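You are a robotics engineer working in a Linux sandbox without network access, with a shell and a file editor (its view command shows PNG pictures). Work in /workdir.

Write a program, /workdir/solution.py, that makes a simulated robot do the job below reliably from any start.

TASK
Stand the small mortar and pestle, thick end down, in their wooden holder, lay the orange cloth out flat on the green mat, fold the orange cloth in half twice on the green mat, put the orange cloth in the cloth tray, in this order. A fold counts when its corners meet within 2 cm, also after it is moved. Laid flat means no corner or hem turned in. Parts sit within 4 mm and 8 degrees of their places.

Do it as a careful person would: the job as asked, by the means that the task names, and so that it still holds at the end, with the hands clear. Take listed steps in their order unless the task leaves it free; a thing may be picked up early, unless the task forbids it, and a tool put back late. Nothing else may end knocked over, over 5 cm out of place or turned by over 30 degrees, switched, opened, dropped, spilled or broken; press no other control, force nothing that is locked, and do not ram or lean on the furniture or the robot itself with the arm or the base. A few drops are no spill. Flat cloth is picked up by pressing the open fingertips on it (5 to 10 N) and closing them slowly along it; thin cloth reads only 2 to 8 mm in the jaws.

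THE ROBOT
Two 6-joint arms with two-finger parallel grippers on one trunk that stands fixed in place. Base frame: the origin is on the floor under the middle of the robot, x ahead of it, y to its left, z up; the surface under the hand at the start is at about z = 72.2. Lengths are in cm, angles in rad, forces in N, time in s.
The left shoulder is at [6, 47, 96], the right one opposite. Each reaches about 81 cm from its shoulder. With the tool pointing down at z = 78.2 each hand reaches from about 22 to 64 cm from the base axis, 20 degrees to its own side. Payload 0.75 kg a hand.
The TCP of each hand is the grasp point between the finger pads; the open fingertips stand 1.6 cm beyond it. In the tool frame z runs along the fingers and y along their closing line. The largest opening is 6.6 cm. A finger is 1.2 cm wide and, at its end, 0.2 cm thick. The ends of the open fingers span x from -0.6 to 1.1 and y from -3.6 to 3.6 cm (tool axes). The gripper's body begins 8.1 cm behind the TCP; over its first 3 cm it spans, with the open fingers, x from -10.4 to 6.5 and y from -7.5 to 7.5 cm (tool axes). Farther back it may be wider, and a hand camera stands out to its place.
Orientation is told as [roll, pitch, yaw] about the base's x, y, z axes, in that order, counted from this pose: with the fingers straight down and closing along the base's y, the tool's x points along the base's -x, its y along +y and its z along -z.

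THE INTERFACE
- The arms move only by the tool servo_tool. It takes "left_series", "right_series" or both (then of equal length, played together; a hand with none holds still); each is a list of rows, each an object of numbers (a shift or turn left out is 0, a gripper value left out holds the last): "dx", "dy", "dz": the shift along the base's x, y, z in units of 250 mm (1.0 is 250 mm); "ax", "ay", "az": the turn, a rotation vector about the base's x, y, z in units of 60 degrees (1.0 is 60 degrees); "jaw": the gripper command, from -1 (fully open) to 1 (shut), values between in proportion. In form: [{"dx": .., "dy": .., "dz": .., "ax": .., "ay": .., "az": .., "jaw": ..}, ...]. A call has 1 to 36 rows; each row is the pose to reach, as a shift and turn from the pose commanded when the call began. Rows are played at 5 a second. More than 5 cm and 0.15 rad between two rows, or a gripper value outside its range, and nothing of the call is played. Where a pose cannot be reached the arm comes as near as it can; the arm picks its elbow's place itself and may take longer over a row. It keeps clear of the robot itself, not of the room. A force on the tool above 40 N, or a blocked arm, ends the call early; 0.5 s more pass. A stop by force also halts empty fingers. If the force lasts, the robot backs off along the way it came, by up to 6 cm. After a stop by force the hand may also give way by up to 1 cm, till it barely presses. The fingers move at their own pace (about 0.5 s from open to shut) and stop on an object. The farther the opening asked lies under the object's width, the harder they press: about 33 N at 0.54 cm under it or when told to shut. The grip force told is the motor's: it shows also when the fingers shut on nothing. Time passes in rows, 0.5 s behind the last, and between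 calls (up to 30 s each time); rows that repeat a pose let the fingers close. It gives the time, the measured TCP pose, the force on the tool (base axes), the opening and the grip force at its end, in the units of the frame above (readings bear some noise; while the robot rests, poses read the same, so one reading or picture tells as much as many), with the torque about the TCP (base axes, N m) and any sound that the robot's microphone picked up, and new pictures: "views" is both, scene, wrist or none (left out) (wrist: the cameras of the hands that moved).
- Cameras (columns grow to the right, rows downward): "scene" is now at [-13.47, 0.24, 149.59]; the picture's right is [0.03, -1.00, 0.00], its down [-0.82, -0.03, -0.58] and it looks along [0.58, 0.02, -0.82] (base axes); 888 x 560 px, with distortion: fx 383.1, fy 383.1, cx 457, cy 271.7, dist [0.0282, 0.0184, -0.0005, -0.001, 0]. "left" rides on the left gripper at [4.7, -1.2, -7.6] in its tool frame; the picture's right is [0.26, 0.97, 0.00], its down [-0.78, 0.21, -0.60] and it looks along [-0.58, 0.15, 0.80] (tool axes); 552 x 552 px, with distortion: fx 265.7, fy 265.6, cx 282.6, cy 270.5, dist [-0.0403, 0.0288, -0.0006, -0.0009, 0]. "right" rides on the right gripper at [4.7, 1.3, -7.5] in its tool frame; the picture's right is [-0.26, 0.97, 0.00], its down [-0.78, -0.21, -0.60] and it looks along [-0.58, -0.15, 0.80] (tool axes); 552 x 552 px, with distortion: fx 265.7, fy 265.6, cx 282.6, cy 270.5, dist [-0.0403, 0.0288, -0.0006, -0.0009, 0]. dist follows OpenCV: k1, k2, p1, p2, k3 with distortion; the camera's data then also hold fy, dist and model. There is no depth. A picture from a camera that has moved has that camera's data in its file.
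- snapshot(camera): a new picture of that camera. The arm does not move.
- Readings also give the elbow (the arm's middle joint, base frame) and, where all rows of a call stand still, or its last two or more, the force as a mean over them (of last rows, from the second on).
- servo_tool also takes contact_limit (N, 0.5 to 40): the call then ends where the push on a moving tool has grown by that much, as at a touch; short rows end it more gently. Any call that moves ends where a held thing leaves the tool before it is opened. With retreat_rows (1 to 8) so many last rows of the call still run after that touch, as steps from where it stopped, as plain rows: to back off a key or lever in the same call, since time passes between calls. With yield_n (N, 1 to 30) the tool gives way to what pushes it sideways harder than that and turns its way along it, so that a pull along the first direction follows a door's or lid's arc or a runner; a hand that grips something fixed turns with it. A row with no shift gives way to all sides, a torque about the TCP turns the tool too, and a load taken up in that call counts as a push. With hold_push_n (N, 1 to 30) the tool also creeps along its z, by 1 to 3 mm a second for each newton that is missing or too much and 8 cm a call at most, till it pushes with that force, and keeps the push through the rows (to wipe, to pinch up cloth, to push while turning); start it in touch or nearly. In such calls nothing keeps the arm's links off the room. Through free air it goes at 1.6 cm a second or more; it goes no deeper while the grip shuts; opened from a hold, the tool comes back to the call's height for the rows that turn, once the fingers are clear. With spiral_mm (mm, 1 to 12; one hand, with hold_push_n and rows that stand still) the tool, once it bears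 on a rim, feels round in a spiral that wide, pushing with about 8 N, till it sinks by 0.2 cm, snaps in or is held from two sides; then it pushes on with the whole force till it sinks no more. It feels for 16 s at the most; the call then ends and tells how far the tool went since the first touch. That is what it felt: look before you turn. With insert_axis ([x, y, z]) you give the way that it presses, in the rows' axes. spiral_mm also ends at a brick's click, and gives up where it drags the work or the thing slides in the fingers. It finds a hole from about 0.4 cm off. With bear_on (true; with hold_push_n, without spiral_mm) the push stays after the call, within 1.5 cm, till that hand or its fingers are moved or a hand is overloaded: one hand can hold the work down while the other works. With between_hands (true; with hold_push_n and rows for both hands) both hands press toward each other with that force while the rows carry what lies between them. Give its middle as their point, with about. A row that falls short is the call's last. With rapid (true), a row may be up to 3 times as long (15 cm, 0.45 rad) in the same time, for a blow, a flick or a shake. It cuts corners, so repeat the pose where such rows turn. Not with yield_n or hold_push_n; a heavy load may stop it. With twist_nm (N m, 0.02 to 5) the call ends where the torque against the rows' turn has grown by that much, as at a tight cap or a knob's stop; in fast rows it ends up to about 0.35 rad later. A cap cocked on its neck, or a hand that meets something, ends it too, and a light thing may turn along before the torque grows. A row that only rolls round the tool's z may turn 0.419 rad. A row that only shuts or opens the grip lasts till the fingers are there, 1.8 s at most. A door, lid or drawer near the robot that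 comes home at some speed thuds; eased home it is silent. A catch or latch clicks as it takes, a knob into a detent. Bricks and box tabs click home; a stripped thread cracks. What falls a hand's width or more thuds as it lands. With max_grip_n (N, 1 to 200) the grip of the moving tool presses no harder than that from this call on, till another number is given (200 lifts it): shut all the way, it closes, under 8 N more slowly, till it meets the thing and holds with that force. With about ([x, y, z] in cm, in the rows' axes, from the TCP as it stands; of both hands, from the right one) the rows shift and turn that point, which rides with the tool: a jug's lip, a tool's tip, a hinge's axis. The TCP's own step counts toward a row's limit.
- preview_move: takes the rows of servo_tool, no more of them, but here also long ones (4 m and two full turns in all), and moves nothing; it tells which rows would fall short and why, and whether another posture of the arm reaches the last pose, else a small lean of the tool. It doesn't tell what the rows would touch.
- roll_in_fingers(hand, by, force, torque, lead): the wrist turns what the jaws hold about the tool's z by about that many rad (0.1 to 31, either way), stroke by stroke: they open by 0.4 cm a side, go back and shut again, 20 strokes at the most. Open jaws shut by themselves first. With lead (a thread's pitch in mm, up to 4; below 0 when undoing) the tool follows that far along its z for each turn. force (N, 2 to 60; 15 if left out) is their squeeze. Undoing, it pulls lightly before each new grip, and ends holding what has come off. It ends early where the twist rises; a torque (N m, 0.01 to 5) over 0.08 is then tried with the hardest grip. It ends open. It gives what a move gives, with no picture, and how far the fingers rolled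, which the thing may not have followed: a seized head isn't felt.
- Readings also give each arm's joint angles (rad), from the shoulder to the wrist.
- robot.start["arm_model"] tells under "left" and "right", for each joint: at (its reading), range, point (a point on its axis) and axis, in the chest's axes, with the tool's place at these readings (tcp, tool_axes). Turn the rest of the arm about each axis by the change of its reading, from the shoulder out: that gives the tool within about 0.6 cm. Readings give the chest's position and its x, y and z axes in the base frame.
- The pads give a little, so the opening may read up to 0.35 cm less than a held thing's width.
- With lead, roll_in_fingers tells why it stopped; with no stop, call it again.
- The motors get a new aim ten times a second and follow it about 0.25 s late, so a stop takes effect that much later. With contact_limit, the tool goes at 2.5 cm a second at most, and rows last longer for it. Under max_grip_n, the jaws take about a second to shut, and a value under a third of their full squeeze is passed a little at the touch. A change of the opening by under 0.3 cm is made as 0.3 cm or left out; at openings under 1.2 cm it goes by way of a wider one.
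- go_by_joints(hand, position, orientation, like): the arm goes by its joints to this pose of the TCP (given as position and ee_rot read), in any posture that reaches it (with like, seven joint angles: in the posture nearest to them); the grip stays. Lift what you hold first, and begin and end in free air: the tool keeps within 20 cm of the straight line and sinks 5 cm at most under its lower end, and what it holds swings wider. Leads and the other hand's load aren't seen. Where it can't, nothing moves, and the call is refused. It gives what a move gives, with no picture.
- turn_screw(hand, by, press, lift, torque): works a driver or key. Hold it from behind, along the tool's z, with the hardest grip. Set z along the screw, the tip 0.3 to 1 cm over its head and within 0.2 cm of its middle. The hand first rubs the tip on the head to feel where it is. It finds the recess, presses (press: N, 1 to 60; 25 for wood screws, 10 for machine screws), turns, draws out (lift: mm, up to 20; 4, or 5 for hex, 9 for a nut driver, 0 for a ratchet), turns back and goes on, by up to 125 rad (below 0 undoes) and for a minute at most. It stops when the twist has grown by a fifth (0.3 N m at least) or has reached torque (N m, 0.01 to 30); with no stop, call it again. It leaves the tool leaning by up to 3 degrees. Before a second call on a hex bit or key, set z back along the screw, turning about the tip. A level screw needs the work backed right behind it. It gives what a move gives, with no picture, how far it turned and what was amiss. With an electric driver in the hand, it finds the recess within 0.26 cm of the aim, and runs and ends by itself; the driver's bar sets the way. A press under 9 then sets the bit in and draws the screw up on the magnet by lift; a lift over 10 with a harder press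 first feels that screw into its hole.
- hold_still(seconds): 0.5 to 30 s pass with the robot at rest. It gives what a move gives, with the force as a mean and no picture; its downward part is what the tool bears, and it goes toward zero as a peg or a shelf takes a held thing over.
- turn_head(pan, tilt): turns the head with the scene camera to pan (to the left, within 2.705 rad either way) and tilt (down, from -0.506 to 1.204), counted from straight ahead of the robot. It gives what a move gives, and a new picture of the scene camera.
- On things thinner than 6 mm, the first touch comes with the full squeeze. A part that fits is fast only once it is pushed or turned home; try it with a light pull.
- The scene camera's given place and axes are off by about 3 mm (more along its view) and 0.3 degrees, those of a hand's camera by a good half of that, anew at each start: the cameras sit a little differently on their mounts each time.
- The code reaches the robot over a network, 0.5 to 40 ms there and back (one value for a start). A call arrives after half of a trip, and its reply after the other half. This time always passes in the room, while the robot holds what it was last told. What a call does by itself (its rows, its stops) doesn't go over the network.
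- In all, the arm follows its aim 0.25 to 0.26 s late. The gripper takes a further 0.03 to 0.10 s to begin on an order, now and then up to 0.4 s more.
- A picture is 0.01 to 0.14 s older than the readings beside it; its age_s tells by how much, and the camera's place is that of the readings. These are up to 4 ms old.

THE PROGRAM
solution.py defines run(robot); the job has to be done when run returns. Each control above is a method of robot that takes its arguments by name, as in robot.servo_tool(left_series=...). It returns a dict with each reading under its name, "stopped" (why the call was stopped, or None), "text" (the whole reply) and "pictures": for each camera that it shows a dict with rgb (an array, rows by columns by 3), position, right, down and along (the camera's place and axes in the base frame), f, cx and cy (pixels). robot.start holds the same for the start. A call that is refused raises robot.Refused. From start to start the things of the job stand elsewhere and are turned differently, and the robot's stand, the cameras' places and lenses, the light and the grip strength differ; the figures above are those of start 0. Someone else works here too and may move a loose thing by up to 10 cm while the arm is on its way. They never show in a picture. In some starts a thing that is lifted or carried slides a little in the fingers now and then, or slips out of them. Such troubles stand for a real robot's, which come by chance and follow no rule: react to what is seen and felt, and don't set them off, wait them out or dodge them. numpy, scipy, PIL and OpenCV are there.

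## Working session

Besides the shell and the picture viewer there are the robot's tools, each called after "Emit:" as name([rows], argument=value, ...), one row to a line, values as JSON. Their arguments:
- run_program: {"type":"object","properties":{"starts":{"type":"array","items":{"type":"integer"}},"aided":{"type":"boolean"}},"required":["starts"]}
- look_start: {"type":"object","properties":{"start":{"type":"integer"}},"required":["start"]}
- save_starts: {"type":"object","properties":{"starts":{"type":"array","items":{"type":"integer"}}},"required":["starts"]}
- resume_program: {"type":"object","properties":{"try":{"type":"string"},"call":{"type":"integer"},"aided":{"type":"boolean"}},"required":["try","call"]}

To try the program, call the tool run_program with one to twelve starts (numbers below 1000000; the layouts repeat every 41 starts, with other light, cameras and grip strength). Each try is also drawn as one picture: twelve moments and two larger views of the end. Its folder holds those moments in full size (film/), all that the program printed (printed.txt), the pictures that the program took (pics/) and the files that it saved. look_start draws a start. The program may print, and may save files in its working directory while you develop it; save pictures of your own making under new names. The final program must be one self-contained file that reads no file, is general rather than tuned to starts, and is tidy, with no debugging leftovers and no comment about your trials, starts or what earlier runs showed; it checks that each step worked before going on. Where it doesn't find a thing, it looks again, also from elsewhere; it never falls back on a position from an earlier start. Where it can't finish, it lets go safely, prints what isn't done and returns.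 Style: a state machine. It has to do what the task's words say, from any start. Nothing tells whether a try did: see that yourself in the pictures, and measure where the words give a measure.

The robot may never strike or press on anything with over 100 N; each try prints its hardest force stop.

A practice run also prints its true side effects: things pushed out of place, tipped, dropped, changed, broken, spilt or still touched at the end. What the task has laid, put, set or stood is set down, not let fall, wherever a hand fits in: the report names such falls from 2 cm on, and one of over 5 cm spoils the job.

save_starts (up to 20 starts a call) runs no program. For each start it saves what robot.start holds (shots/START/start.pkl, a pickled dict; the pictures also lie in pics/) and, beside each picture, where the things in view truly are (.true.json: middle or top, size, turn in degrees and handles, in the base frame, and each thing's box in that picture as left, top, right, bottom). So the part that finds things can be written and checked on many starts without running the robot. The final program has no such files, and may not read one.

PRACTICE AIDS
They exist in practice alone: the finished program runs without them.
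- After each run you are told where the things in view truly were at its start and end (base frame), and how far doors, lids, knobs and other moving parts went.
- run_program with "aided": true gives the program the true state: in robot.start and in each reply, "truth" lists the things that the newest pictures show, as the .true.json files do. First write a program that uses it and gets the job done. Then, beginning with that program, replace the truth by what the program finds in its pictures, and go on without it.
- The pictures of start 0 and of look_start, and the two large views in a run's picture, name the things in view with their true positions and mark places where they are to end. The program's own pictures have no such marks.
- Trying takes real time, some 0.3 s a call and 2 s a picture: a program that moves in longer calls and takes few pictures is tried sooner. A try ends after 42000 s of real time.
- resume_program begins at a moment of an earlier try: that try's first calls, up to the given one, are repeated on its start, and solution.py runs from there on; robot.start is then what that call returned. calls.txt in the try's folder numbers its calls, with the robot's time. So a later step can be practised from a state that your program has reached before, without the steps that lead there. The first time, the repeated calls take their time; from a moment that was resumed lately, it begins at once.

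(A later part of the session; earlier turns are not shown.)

View /tmp/m.png

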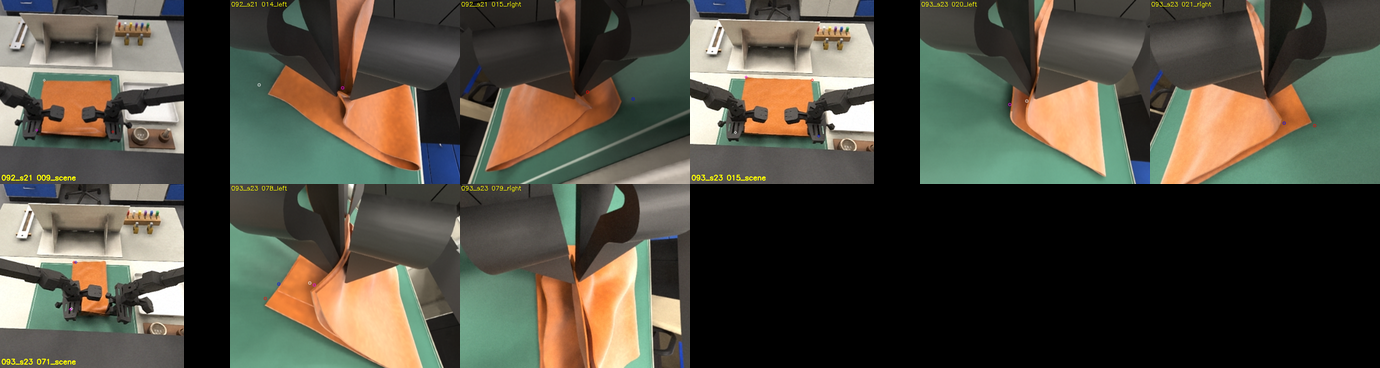

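```bash
cd /workdir && wc src/*.py
```

```text
   400   2007  17671 src/10_core.py
   207   1173  10089 src/20_mat.py
   103    539   4301 src/30_bench.py
   239   1540  12299 src/40_pieces.py
   128    705   5655 src/45_stand.py
   180   1135   8845 src/50_cloth.py
   331   2047  16669 src/60_handle.py
   572   3177  28796 src/80_job.py
  2160  12323 104325 total
```

```bash
cd /workdir && cat src/80*.py
```

```text
# ---------------------------------------------------------------- the job

CALIBRATION_STATIONS = (((28, 2, 100, 0.1, 0.0), (30, 30, 99, -0.7, 0.0)),
                        ((40, 6, 98, -1.7, 0.0), (44, 32, 88, -1.9, 0.0)),
                        ((30, 0, 88, -0.2, 0.3), (28, 30, 87, -0.6, 0.25)))
SEARCH_STATIONS = np.array([(x, y) for y in (37, 12, -12, -37) for x in (-13, -1, 10)], float)
HEAP_TOP = 80.0
NEARLY_OPEN = 0.86
LAYING_REACH = 67.5
CREASE_X = 26.0
FOLD_INSET = 1.6
STRIP_GAP = 1.3
PACKET_GAP = 1.7
ALLOWED_GAP = 2.0
MOST_TROUBLES = 14
MOST_STATES = 160


class Job:
    """The state machine: each state is a method that returns the next state, or None at the end."""

    def __init__(self, robot):
        self.rig = Rig(robot)
        self.bench = None
        self.dice = np.random.default_rng(1)
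        self.troubles = []
        self.places, self.taken_from = {}, None
        self.outline, self.shade, self.open_share = None, None, 0.0
        self.laid_along, self.pinches = np.zeros(2), None
        self.spread_from, self.smoothed, self.slid, self.rounds = [], [], 0, 0
        self.covered_corners, self.packet_gap, self.refolds = {}, None, 0
        self.nudges, self.in_tray = 0, False

    @property
    def unseated(self):
        return [piece for piece in PIECES if not self.bench or piece not in self.bench.seated]

    @property
    def tucks(self):
        return tucks_of(self.outline, self.shade, 0.21 + 0.02 * max(0, self.rounds - 9))

    @property
    def turned_in(self):
        return sum(depth for _, _, depth in self.tucks)

    # ------------------------------------------------------------ getting ready

    def set_up(self):
        """Finds the mat and calibrates both arms on it."""
        rig = self.rig
        rig.scene_shift = np.zeros(3)
        withdraw(rig)
        for pan, tilt in ((0.05, 0.85), (0.15, 0.95), (-0.05, 0.75)):
            rig.robot.turn_head(pan=pan, tilt=tilt)
            mat = find_mat(rig.look("scene"))
            if mat is not None:
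                break
        else:
            raise Trouble("the mat is not in sight")
        calibration = Calibration(rig, mat)
        for hands in (HANDS, HANDS[::-1]):
            for stations in CALIBRATION_STATIONS:
                goals = {}
                for hand, (x, y, z, yaw, lean) in zip(hands, stations):
                    xy = x, mat[1] / 2 + y * SIDE[hand]
                    goals[hand] = pose(xy, z, yaw * SIDE[hand], lean * rig.arms[hand].outward(xy))
                travel(rig, goals)
                rig.wait(0.5)
                for hand in HANDS:
                    calibration.add(hand, rig.look(hand))
        if calibration.fit() > 1.0:
            raise Trouble("the hands' pictures of the mat do not agree")
        self.bench = Bench(calibration.mat)
        return self.survey

    def seek(self, name, finder, asides):
        """Looks for a thing with the head, and failing that with the hands; returns the find and its picture."""
        rig = self.rig
        withdraw(rig)
        for station in [None, *product(asides, (-10, 0, 8))]:
            camera = "scene" if station is None else "left" if station[0] > 0 else "right"
            if station:
                withdraw(rig, [OTHER[camera]])
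                travel(rig, {camera: pose(self.bench.mat[:2] + station[::-1], 96, -0.26 * SIDE[camera])})
            view = rig.look(camera)
            found = finder(view, self.bench)
            if found is not None:
                return found, view
        raise Trouble(f"the {name} is not in sight")

    def find_fixture(self, name, finder, half, top):
        self.bench.boxes[name] = (*self.seek(name, finder, [-30])[0], half, top)

    def see_cloth(self, z=MAT_Z + 0.2):
        self.outline, view = self.seek("cloth", partial(cloth_outline, z=z), [36, 5, -30])
        self.shade = shading(view, self.outline)
        self.open_share = area_of(self.outline) / CLOTH_SIDE ** 2
        return self.outline

    def survey(self):
        """Notes where the holder, the tray and the cloth are."""
        if PESTLE in self.unseated:
            self.find_fixture("holder", find_holder, HOLDER_HALF, HOLDER_TOP)
        if not self.in_tray:
            self.find_fixture("tray", find_tray, TRAY_HALF, TRAY_RIM)
        middle, size, angle = cv2.minAreaRect(self.see_cloth().astype(np.float32))
        self.bench.boxes["cloth"] = (middle, np.radians(angle), np.divide(size, 2), HEAP_TOP)
        return self.find_piece

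    # ------------------------------------------------------------ standing the mortar and the pestle

    def note(self, piece, foot, axis):
        self.places[piece] = foot, axis
        self.bench.boxes[piece.name] = piece.box(foot, axis)

    def locate(self, piece):
        """Looks for a piece where it was last, then all over the table, till it has been seen from close by."""
        last = [self.bench.boxes[piece.name][0]] if piece in self.places else []
        for least_score, xy in product((0.42, 0.3), last + list(self.bench.mat[:2] + SEARCH_STATIONS)):
            for _ in range(3):
                found = spot_pieces(views_round(self.rig, xy), self.bench, xy, least_score)
                for each in found.keys() & self.unseated:
                    self.note(each, *found[each])
                if piece not in found:
                    break
                looked_at, xy = xy, self.bench.boxes[piece.name][0]
                if norm(xy - looked_at) < 3.5:
                    return found[piece]
        raise Trouble(f"the {piece.name} is not in sight")

    def find_piece(self):
        """Finds the next piece, and the other one so that the fingers can keep clear of it."""
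        if not self.unseated:
            return self.check_tray if self.in_tray else self.judge_cloth
        for other in self.unseated[1:]:
            if other not in self.places:
                self.locate(other)
        foot, axis = self.locate(self.unseated[0])
        handy = axis[2] > 0.99 and foot[1] < RELAY[1] + 5 and not self.bench.covers("holder", foot, 1)
        return self.seat_piece if handy else self.relay_piece

    def take_piece(self, hand, foot, axis):
        """Picks the next piece up and brings it above a place; returns the pose for putting it there, or None."""
        rig, bench, piece = self.rig, self.bench, self.unseated[0]
        withdraw(rig, [OTHER[hand]])
        ends = plan_transfer(rig, bench, hand, piece, self.places[piece], (foot, axis))
        if ends is None:
            return None
        pick, put = ends
        put[:3] += tool_axes(put) @ pick_up(rig, bench, hand, piece, self.places[piece], pick)
        self.taken_from = hand, pick, self.places[piece]
        try:
            convey(rig, bench, hand, piece, put, put[2] - bench.floor(foot))
        finally:
            self.note(piece, foot + (rig.arms[hand].measured() - put)[:3] * (1, 1, 0), axis)
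        return put

    def relay_piece(self):
        """Stands the piece on the mat between the hands; a fallen pestle may have to be turned there first."""
        piece = self.unseated[0]
        relay = max((RELAY + (ahead, 0, 0) for ahead in (0, 7, -3)),
                    key=lambda spot: min(7, *(self.bench.gap(other.name, spot) for other in PIECES if other is not piece)))
        hands = sorted(HANDS, key=lambda hand: -SIDE[hand] * self.places[piece][0][1])
        for foot, axis in [(relay, UP)] + [(relay + piece.radius * UP, axis) for axis in [LYING[0], LYING[-2]] * (piece is PESTLE)]:
            for hand in hands:
                put = self.take_piece(hand, foot, axis)
                if put is not None:
                    set_down(self.rig, hand, put, 0.0)
                    let_go(self.rig, hand, piece.opening)
                    return self.find_piece
        raise Trouble(f"no hand can take the {piece.name} where it is")

    def see_seat(self, piece, reach):
        """Where the right hand's camera sees a seat, or None if it isn't near where it should be."""
        score, seen = find_circle(self.rig.look("right"), self.bench.seat(piece), reach, self.bench.circle_at(piece))
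        return seen if score > 0.4 + 0.15 * reach else None

    def seat_piece(self):
        rig, bench, piece = self.rig, self.bench, self.unseated[0]
        travel(rig, {"right": lookout("right", bench.seat(piece))})
        seen = self.see_seat(piece, 2.0)
        if seen is None:
            return self.survey
        bench.seat_seen(piece, seen)
        put = self.take_piece("right", bench.seat(piece), UP)
        if put is None:
            return self.relay_piece
        rim = piece.seat_circle[1]
        in_place = self.see_seat(PESTLE if piece is MORTAR else MORTAR, 0.6) is not None
        if not in_place or set_down(rig, "right", put, rim) > max(rim - 0.5, 1.7):
            return self.put_back
        let_go(rig, "right", piece.opening)
        return self.check_seat

    def put_back(self):
        """Sets the held piece down where it was taken from."""
        (hand, pick, source), piece = self.taken_from, self.unseated[0]
        convey(self.rig, self.bench, hand, piece, pick, pick[2] - self.bench.floor(source[0]))
        self.note(piece, *source)
        set_down(self.rig, hand, pick, 0.0)
        let_go(self.rig, hand, piece.opening)
        return self.find_piece

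    def is_seated(self, piece):
        seen = seated_at(views_round(self.rig, self.bench.seat(piece)), self.bench, piece)
        if seen is not None:
            self.bench.seat_seen(piece, seen)
        return seen is not None

    def check_seat(self):
        piece = self.unseated[0]
        if self.is_seated(piece):
            self.bench.seated.add(piece)
        return self.find_piece

    # ------------------------------------------------------------ laying the cloth flat

    def lane(self):
        """The y on which the cloth is laid and folded: on the mat, and near the robot's middle."""
        return np.clip(0.0, self.bench.mat[1] - 2, self.bench.mat[1] + 2)

    def view_corner(self, corners, i):
        """A picture of one of the cloth's corners from straight above it."""
        hand = "left" if i > 1 else "right"
        inward = unit(unit(corners[[i - 1, i - 3]] - corners[i]).sum(0))
        above = pose(corners[i] + 2.1 * inward, MAT_Z + 7, np.clip(bearing(inward), -2.2, 2.2))
        withdraw(self.rig, [OTHER[hand]])
        travel(self.rig, {hand: above}, openings={hand: FULL_OPENING})
        return self.rig.look(hand)

    def lies_flat(self):
        """Whether nothing is turned in; a corner that is still in doubt after smoothing is judged from close by."""
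        corners, tucks = rectangle_of(self.outline), self.tucks
        doubtful = [i for place, _, depth in tucks for i in range(4) if depth < 2.2 and np.allclose(place, corners[i])]
        if len(doubtful) < len(tucks) or (doubtful and not self.smoothed):
            return False
        return not any(corner_turned_in(self.view_corner(corners, i), self.bench, corners, i) for i in doubtful)

    def judge_cloth(self):
        """Chooses the next step toward a flat cloth; one that brings no gain gives way to a more thorough one."""
        self.see_cloth()
        self.rounds += 1
        if self.open_share > NEARLY_OPEN:
            flat = self.lies_flat()
            withdraw(self.rig)
            if flat:
                return self.centre_on_mat
            if not self.smoothed or (len(self.smoothed) < 3 and self.turned_in < 0.85 * self.smoothed[-1]):
                return self.smooth
        stuck = len(self.spread_from) > 2 and self.open_share < min(NEARLY_OPEN, self.spread_from[-2] + 0.05)
        return self.spread if self.laid_along.any() and len(self.spread_from) < 8 and not stuck else self.draw_out

    def draw_out(self):
        """Takes the cloth by the tip that is most likely one of its corners."""
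        rig, bench, outline = self.rig, self.bench, self.outline
        angles, middle = inner_angles(outline), outline.mean(0)
        choices = []
        for i, way, hand in product(tips_of(outline), (1, -1), HANDS):
            along = unit(outline[(i + 16 * way) % len(outline)] - outline[i])
            pinch = Pinch(hand, outline[i], along, -way * left_of(along), 1, inset_at(angles[i]))
            if abs(pinch.closing(0.0)[3] + 0.6 * SIDE[hand]) < 2.4 and pinch.fits(rig, bench):
                trailing = norm(outline[i] - middle - 20 * self.laid_along)
                choices.append((4 * abs(angles[i] - 1.4) - trailing + 6 * abs(pinch.lean) + 25 * (hand == "right")
                                + self.dice.uniform(0, 2), pinch))
        if not choices:
            raise Trouble("no tip of the cloth is within reach")
        take_hems(rig, bench, [min(choices, key=lambda choice: choice[0])[1]])
        return self.lay_from_tip

    def lay_from_tip(self):
        """Hangs the cloth from one hand and draws it out to the left across the mat, so that a corner trails."""
        rig = self.rig
        hand = next(hand for hand in HANDS if holds(rig, hand))
        now = rig.arms[hand].goal
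        yaw, run = (-0.3, 45) if hand == "left" else (0.0, 24)
        way = left_of(heading(yaw))
        start = np.array([36.0, max(self.bench.mat[1] - 17, -13.0)])
        above = (now[:2] + start) / 2
        carry(rig, {hand: pose(0.6 * now[:2] + 0.4 * above, max(now[2], 95), yaw)})
        carry(rig, {hand: [pose(above, 114, yaw), pose(start, 114, yaw)]}, speed=18)
        carry(rig, {hand: [pose(start + gone * way, MAT_Z + 1.2 + left, yaw) for gone, left in laying_curve(run, 38)]})
        drop_hems(rig, [hand], way)
        self.laid_along, self.spread_from, self.smoothed = way, [], []
        return self.judge_cloth

    def sides_to_take(self):
        """Ends of the sides to hang the cloth from, the most promising first, and how far from them to take hold."""
        if self.open_share > NEARLY_OPEN:
            corners, tucks = rectangle_of(self.outline), self.tucks
            worst = max(tucks, key=lambda tuck: tuck[2])[0] if tucks else corners.mean(0)
            insets = np.clip(1.2 - 1.4 * depth_inside(self.outline, corners), 1.9, 5.5)
            sides = [(0.1 * norm(corners[[i - 1, i]] - worst).min(), corners[[i - 1, i]], insets[[i - 1, i]])
                     for i in range(4)]
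        else:
            sides = [(doubt + 2 * max(0.0, left_of(unit(ends[0] - ends[1])) @ self.laid_along - 0.4), ends, inset_at(angles))
                     for doubt, ends, angles in likely_hems(self.outline, self.shade)]
        sides.sort(key=lambda side: side[0] + 0.01 * side[1][:, 0].mean() + self.dice.uniform(0, 0.1))
        return [side[1:] for side in sides[:5]]

    def spread(self):
        """Takes the cloth by both ends of a side."""
        rig, bench = self.rig, self.bench
        for ends, insets in self.sides_to_take():
            plans = (side_pinches(rig, bench, ends, 1, insets + more) for more in product((0, 2.3), repeat=2))
            self.pinches = next(filter(None, plans), None)
            if self.pinches:
                self.spread_from.append(self.open_share)
                self.smoothed, self.slid = [], 0
                take_hems(rig, bench, self.pinches)
                return self.lay_from_side
            if self.slid < (self.open_share > 0.62) + (self.open_share > NEARLY_OPEN):
                self.slid += 1
                middle, angle = self.outline.mean(0), wrap(-np.pi / 2 - bearing(ends[1] - ends[0]))
                goal = (NEAR_HEM_X + 1, self.lane()) - turned(ends.mean(0) - middle, angle)
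                slide(rig, bench, self.outline, middle, goal, angle)
                self.see_cloth()
                self.laid_along = turned(self.laid_along, angle)
                return self.spread
        return self.draw_out

    def lay_from_side(self):
        """Hangs the cloth from both hands and lays it ahead on the mat; one that turns out short is laid nearer."""
        rig, bench, pinches = self.rig, self.bench, self.pinches
        angle = squaring(pinches)
        middle = (pinches[0].spot + pinches[1].spot) / 2
        forward = np.sign(turned(pinches[0].out, angle)[0])

        def through(stations):
            return {pinch.hand: [pinch.posed(xy + turned(pinch.spot - middle, share * angle), z, lean * forward, share * angle)
                                 for xy, z, lean, share in stations] for pinch in pinches}

        def laying(end_x):
            return [(start + (gone, 0), MAT_Z + 1.1 + left, 0.008 * gone, 1) for gone, left in laying_curve(end_x - start[0], 30.5)]

        half_width = norm(pinches[1].spot - middle)
        lane = max(np.clip(-12, bench.mat[1] - 15, bench.mat[1] - 11) + half_width, min(0.0, 9 - half_width))
        centre = np.array([36.0, lane])
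        start = np.array([max(21.0, bench.mat[0] - MAT_HALF[0] + 1), lane])
        end_x = min(bench.mat[0] + MAT_HALF[0], NEAR_HEM_X + CLOTH_SIDE) - OVERHANG - 0.5
        end_x = min(end_x, 6 + np.sqrt(LAYING_REACH ** 2 - (47 + abs(lane) - half_width) ** 2) - BITE - 1.4)
        carry(rig, through([(middle + share * (centre - middle), 80 + 26 * share ** 0.7, 0, share)
                            for share in (0.1, 0.4, 0.7, 1.0)] + [(start, 104, 0, 1)]))
        carry(rig, through(laying(end_x)))
        outline = cloth_outline(rig.look("scene"), bench)
        spare = 0.0 if outline is None else min(outline[:, 0].min() - NEAR_HEM_X - 1, 14.0)
        if spare > 3:
            carry(rig, through(laying(end_x)[::-2]), speed=18)
            carry(rig, through(laying(end_x - spare)))
        drop_hems(rig, HANDS, AHEAD)
        self.laid_along = AHEAD
        return self.judge_cloth

    def smooth(self):
        """Strokes the corners and hems that are turned in outward, with the cloth where the hands have room."""
        self.smoothed.append(self.turned_in)
        self.line_up(1.2)
        for end, way, depth in self.tucks:
            behind = max(2 * depth + 2.0, 6.0)
            for back in np.linspace(behind, 6.0, 1 + int(np.ceil((behind - 6.4) / 3.5))):
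                iron(self.rig, self.bench, end - back * way, way, 1)
        return self.judge_cloth

    def line_up(self, leeway):
        """Slides the flat or once folded cloth till it runs ahead from a near side where the hands have room."""
        for more in (0.0, 0.0, 0.3, 0.7):
            corners = rectangle_of(self.outline)
            middle, lengths, angle = corners.mean(0), side_lengths(corners), -bearing(forward_of(corners))
            if lengths[0] < 0.7 * lengths[1]:
                angle += np.pi / 2
            near, nearer, lane = NEAR_HEM_X, 0.9, self.lane()
            if lengths.min() < 0.7 * lengths.max():
                near, nearer, lane = NEAR_END_X + np.clip(self.bench.mat[0] - 38, 0, 1), 0.5, 0.0
            if -nearer - more < corners[:, 0].min() - near < leeway + more and abs(angle) < 0.12 and abs(middle[1] - lane) < 3:
                return corners
            goal = np.array([near - turned(corners - middle, angle)[:, 0].min(), lane])
            slide(self.rig, self.bench, self.outline, middle, goal + 0.4 * unit(goal - middle), angle)
            self.see_cloth()
        raise Trouble("the cloth does not slide into place")

    def centre_on_mat(self):
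        """Makes sure that all of the flat cloth lies on the mat."""
        corners = rectangle_of(self.outline)
        if not self.bench.covers("mat", corners, -0.3).all():
            goal = np.array([self.bench.mat[0] + MAT_HALF[0] - CLOTH_SIDE / 2 - 1.5, self.lane()])
            middle = corners[1:3].mean(0) - forward_of(corners) * CLOTH_SIDE / 2
            slide(self.rig, self.bench, self.outline, middle, goal, -bearing(forward_of(corners)))
            self.see_cloth()
            return self.centre_on_mat
        return self.fold_once

    # ------------------------------------------------------------ folding the cloth

    def fold(self, pinches, ahead):
        """Draws the cloth in by its lifted near hem, and takes that over to the far hem."""
        rig, layers = self.rig, pinches[0].layers
        middle = (pinches[0].spot + pinches[1].spot) / 2
        back = middle[0] - CREASE_X
        creases = np.array([pinch.spot - (back + (pinch.spot - middle) @ ahead) * ahead for pinch in pinches])

        def through(stations):
            paths = {pinch.hand: [] for pinch in pinches}
            for (pinch, crease), (gone, height, tilt) in product(zip(pinches, creases), stations):
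                share = 1 - (pinch.overhang - OVERHANG) / np.hypot(gone, height)
                paths[pinch.hand].append(pinch.posed(crease + share * gone * ahead, MAT_Z + layers * LAYER + share * height, tilt))
            return paths

        carry(rig, through([(back, 10.0, 0.0), (-2.5 - layers, 18.0, -0.1), (0.0, 13.5, -0.15)]), speed=10)
        expected = [crease + pinch.tip - pinch.hem + CLOTH_SIDE / 2 * ahead for pinch, crease in zip(pinches, creases)]
        seen = [tip_near(rig.look(pinch.hand), self.bench, place, 6.0) for pinch, place in zip(pinches, expected)]
        misses = np.array([tip - place for tip, place in zip(seen, expected) if tip is not None])
        if not len(misses):
            raise Trouble("the far corners are not in sight")
        aside = (misses[0] if layers > 1 else misses.mean(0)) @ left_of(ahead)
        creases += aside * left_of(ahead) + np.outer(misses @ ahead, ahead)
        carry(rig, through([(4.0, 10.2, 0.15), (9.2, 5.3, 0.6), (13.6, 1.8, 0.8)]), speed=10)
        rig.settle(HANDS, 0.25)
        slip_out(rig, ahead)
        self.covered_corners = dict(zip((2, 1), seen[:3 - layers]))

    def fold_once(self):
        corners = self.line_up(4.0)
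        pinches = side_pinches(self.rig, self.bench, corners[[3, 0]], 1, [FOLD_INSET] * 2)
        if pinches is None:
            raise Trouble("the near hem is out of reach")
        take_hems(self.rig, self.bench, pinches)
        gauge_holds(self.rig, self.bench, pinches, corners)
        self.fold(pinches, forward_of(corners))
        return self.check_strip

    def fold_again(self):
        corners = self.line_up(1.3)
        self.fold(take_both_layers(self.rig, self.bench, corners), forward_of(corners))
        return self.check_packet

    def fold_gap(self, width):
        """Smooths the corners that a fold has brought together, and measures how far apart they lie."""
        corners = rectangle_of(self.see_cloth())
        for i in sorted(self.covered_corners):
            way = turned(forward_of(corners), 0.6 if i == 2 else -0.6)
            iron(self.rig, self.bench, corners[i] - 7 * way, way, 2)
        corners = rectangle_of(self.see_cloth())
        if np.abs(side_lengths(corners) - [CLOTH_SIDE / 2, width] * 2).max() > 3:
            return np.inf
        return max(corner_gap(layer_ends(self.view_corner(corners, i), self.bench, corners, i), covered)
                   for i, covered in self.covered_corners.items())

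    def start_over(self, laid_along):
        withdraw(self.rig)
        self.laid_along, self.packet_gap = laid_along, None
        self.spread_from, self.smoothed, self.slid, self.rounds = [], [], 0, 0

    def check_strip(self):
        """A first fold that leaves no margin for the second is opened again."""
        if self.fold_gap(CLOTH_SIDE) < STRIP_GAP + 0.1 * self.refolds:
            withdraw(self.rig)
            return self.fold_again
        self.refolds += 1
        self.start_over(-AHEAD)
        return self.spread

    def check_packet(self):
        self.packet_gap = self.fold_gap(CLOTH_SIDE / 2)
        if self.packet_gap < PACKET_GAP + 0.05 * self.refolds:
            return self.put_in_tray
        self.refolds += 1
        self.start_over(heading(-0.75 * np.pi))
        return self.draw_out

    # ------------------------------------------------------------ putting the cloth away

    def by_tray(self, ahead, aside):
        middle, yaw = self.bench.boxes["tray"][:2]
        return middle + turned(np.array([ahead, aside], float), yaw)

    def put_in_tray(self):
        """Turns the corner that all layers share toward the tray, and draws the packet over the rim by it."""
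        rig, bench = self.rig, self.bench
        self.find_fixture("tray", find_tray, TRAY_HALF, TRAY_RIM)
        corners = rectangle_of(self.see_cloth())
        entry, way = self.by_tray(-3.5, TRAY_HALF[1]), heading(bench.boxes["tray"][1] - 1.15)
        twirl(rig, bench, corners.mean(0), entry - 15.5 * way, wrap(bearing(way) - bearing(corners[0] - corners[2])) + 0.1)
        withdraw(rig)
        tip = tip_near(rig.look("scene"), bench, entry - 4.5 * way)
        if tip is None:
            raise Trouble("the folded cloth did not turn")
        pinch = Pinch("right", tip, left_of(way), way, 3, 0.0)
        pinch.bite = 3.0
        take_hems(rig, bench, [pinch])
        stations = [(entry - 2.5 * way, TRAY_RIM + 1.5, 0.0), (entry + 2 * way, TRAY_RIM + 1.5, 0.0),
                    (self.by_tray(0.5, -2), TRAY_RIM + 1.5, 0.1), (self.by_tray(3.7, -5.0), TRAY_RIM + 1, 0.35),
                    (self.by_tray(7.2, -5.6), TRAY_FLOOR + 1.2, 0.45)]
        carry(rig, {"right": [pinch.posed(xy, z, 0.0, angle) for xy, z, angle in stations]}, speed=8)
        rig.grip({"right": 2.0}, steps=2)
        travel(rig, {"right": raised(rig.arms["right"].goal, 5)}, speed=8)
        return self.check_tray

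    def check_tray(self):
        """Makes sure that the cloth shows only through the tray's opening, and slides it off the rim if not."""
        outline = self.see_cloth(TRAY_RIM)
        self.in_tray = self.bench.covers("tray", outline, 0.4).all()
        if self.in_tray:
            return self.check_holder
        if self.nudges > 2 or not self.bench.covers("tray", outline.mean(0), -5):
            raise Trouble("the cloth did not come into the tray")
        self.nudges += 1
        twirl(self.rig, self.bench, self.see_cloth(TRAY_FLOOR + 1).mean(0), self.by_tray(0, 0), 0.0)
        return self.check_tray

    def check_holder(self):
        """Makes sure that both pieces still stand in their seats."""
        for piece in PIECES:
            if not any(self.is_seated(piece) for _ in range(2)):
                self.bench.seated.remove(piece)
        return self.survey if self.unseated else self.clear_hands

    # ------------------------------------------------------------ trouble, and the end

    def keep_one_hold(self):
        """Opens the fingers, save those of the first hand that holds something; returns that hand."""
        holding = next((hand for hand in HANDS if holds(self.rig, hand)), None)
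        self.rig.grip({hand: FULL_OPENING for hand in HANDS if hand != holding}, steps=4)
        return holding

    def clear_hands(self):
        holding = self.keep_one_hold()
        if holding:
            unload(self.rig, holding)
        withdraw(self.rig)

    def recover(self):
        """Lays down what the hands hold, and goes on from what the cameras show."""
        holding, failed = self.keep_one_hold(), self.troubles[-1][0]
        if holding and failed in (self.relay_piece, self.seat_piece):
            return self.put_back
        if holding and failed in (self.lay_from_side, self.fold_once, self.fold_again):
            withdraw(self.rig, [OTHER[holding]])
            return self.lay_from_tip
        self.clear_hands()
        if self.unseated:
            return self.survey if self.bench else self.set_up
        self.start_over(np.zeros(2))
        if [state for state, _ in self.troubles[-2:]] == [failed] * 2:
            self.see_cloth()
            return self.draw_out
        return self.judge_cloth

    def step(self, state):
        try:
            return state()
        except (Trouble, self.rig.robot.Refused, *MISREADINGS) as trouble:
            self.troubles.append((state, str(trouble)))
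            return self.recover

    def work(self):
        """Goes from state to state till the job is done; after too many states or troubles it only clears the hands."""
        state, count = self.set_up, 0
        while state and len(self.troubles) < MOST_TROUBLES + 3:
            count += 1
            state = self.step(state if count < MOST_STATES and len(self.troubles) < MOST_TROUBLES else self.clear_hands)

    def not_done(self):
        missing = [f"the {piece.name} does not stand in the holder" for piece in self.unseated]
        if self.packet_gap is None or self.packet_gap > ALLOWED_GAP:
            missing.append("the cloth is not folded twice with its corners together")
        return missing + ["the cloth is not in the tray"] * (not self.in_tray)


def run(robot):
    job = Job(robot)
    job.work()
    if job.not_done():
        print("Not done:", "; ".join(job.not_done()) + ".", *[f"Last trouble: {last}." for _, last in job.troubles[-1:]])
```

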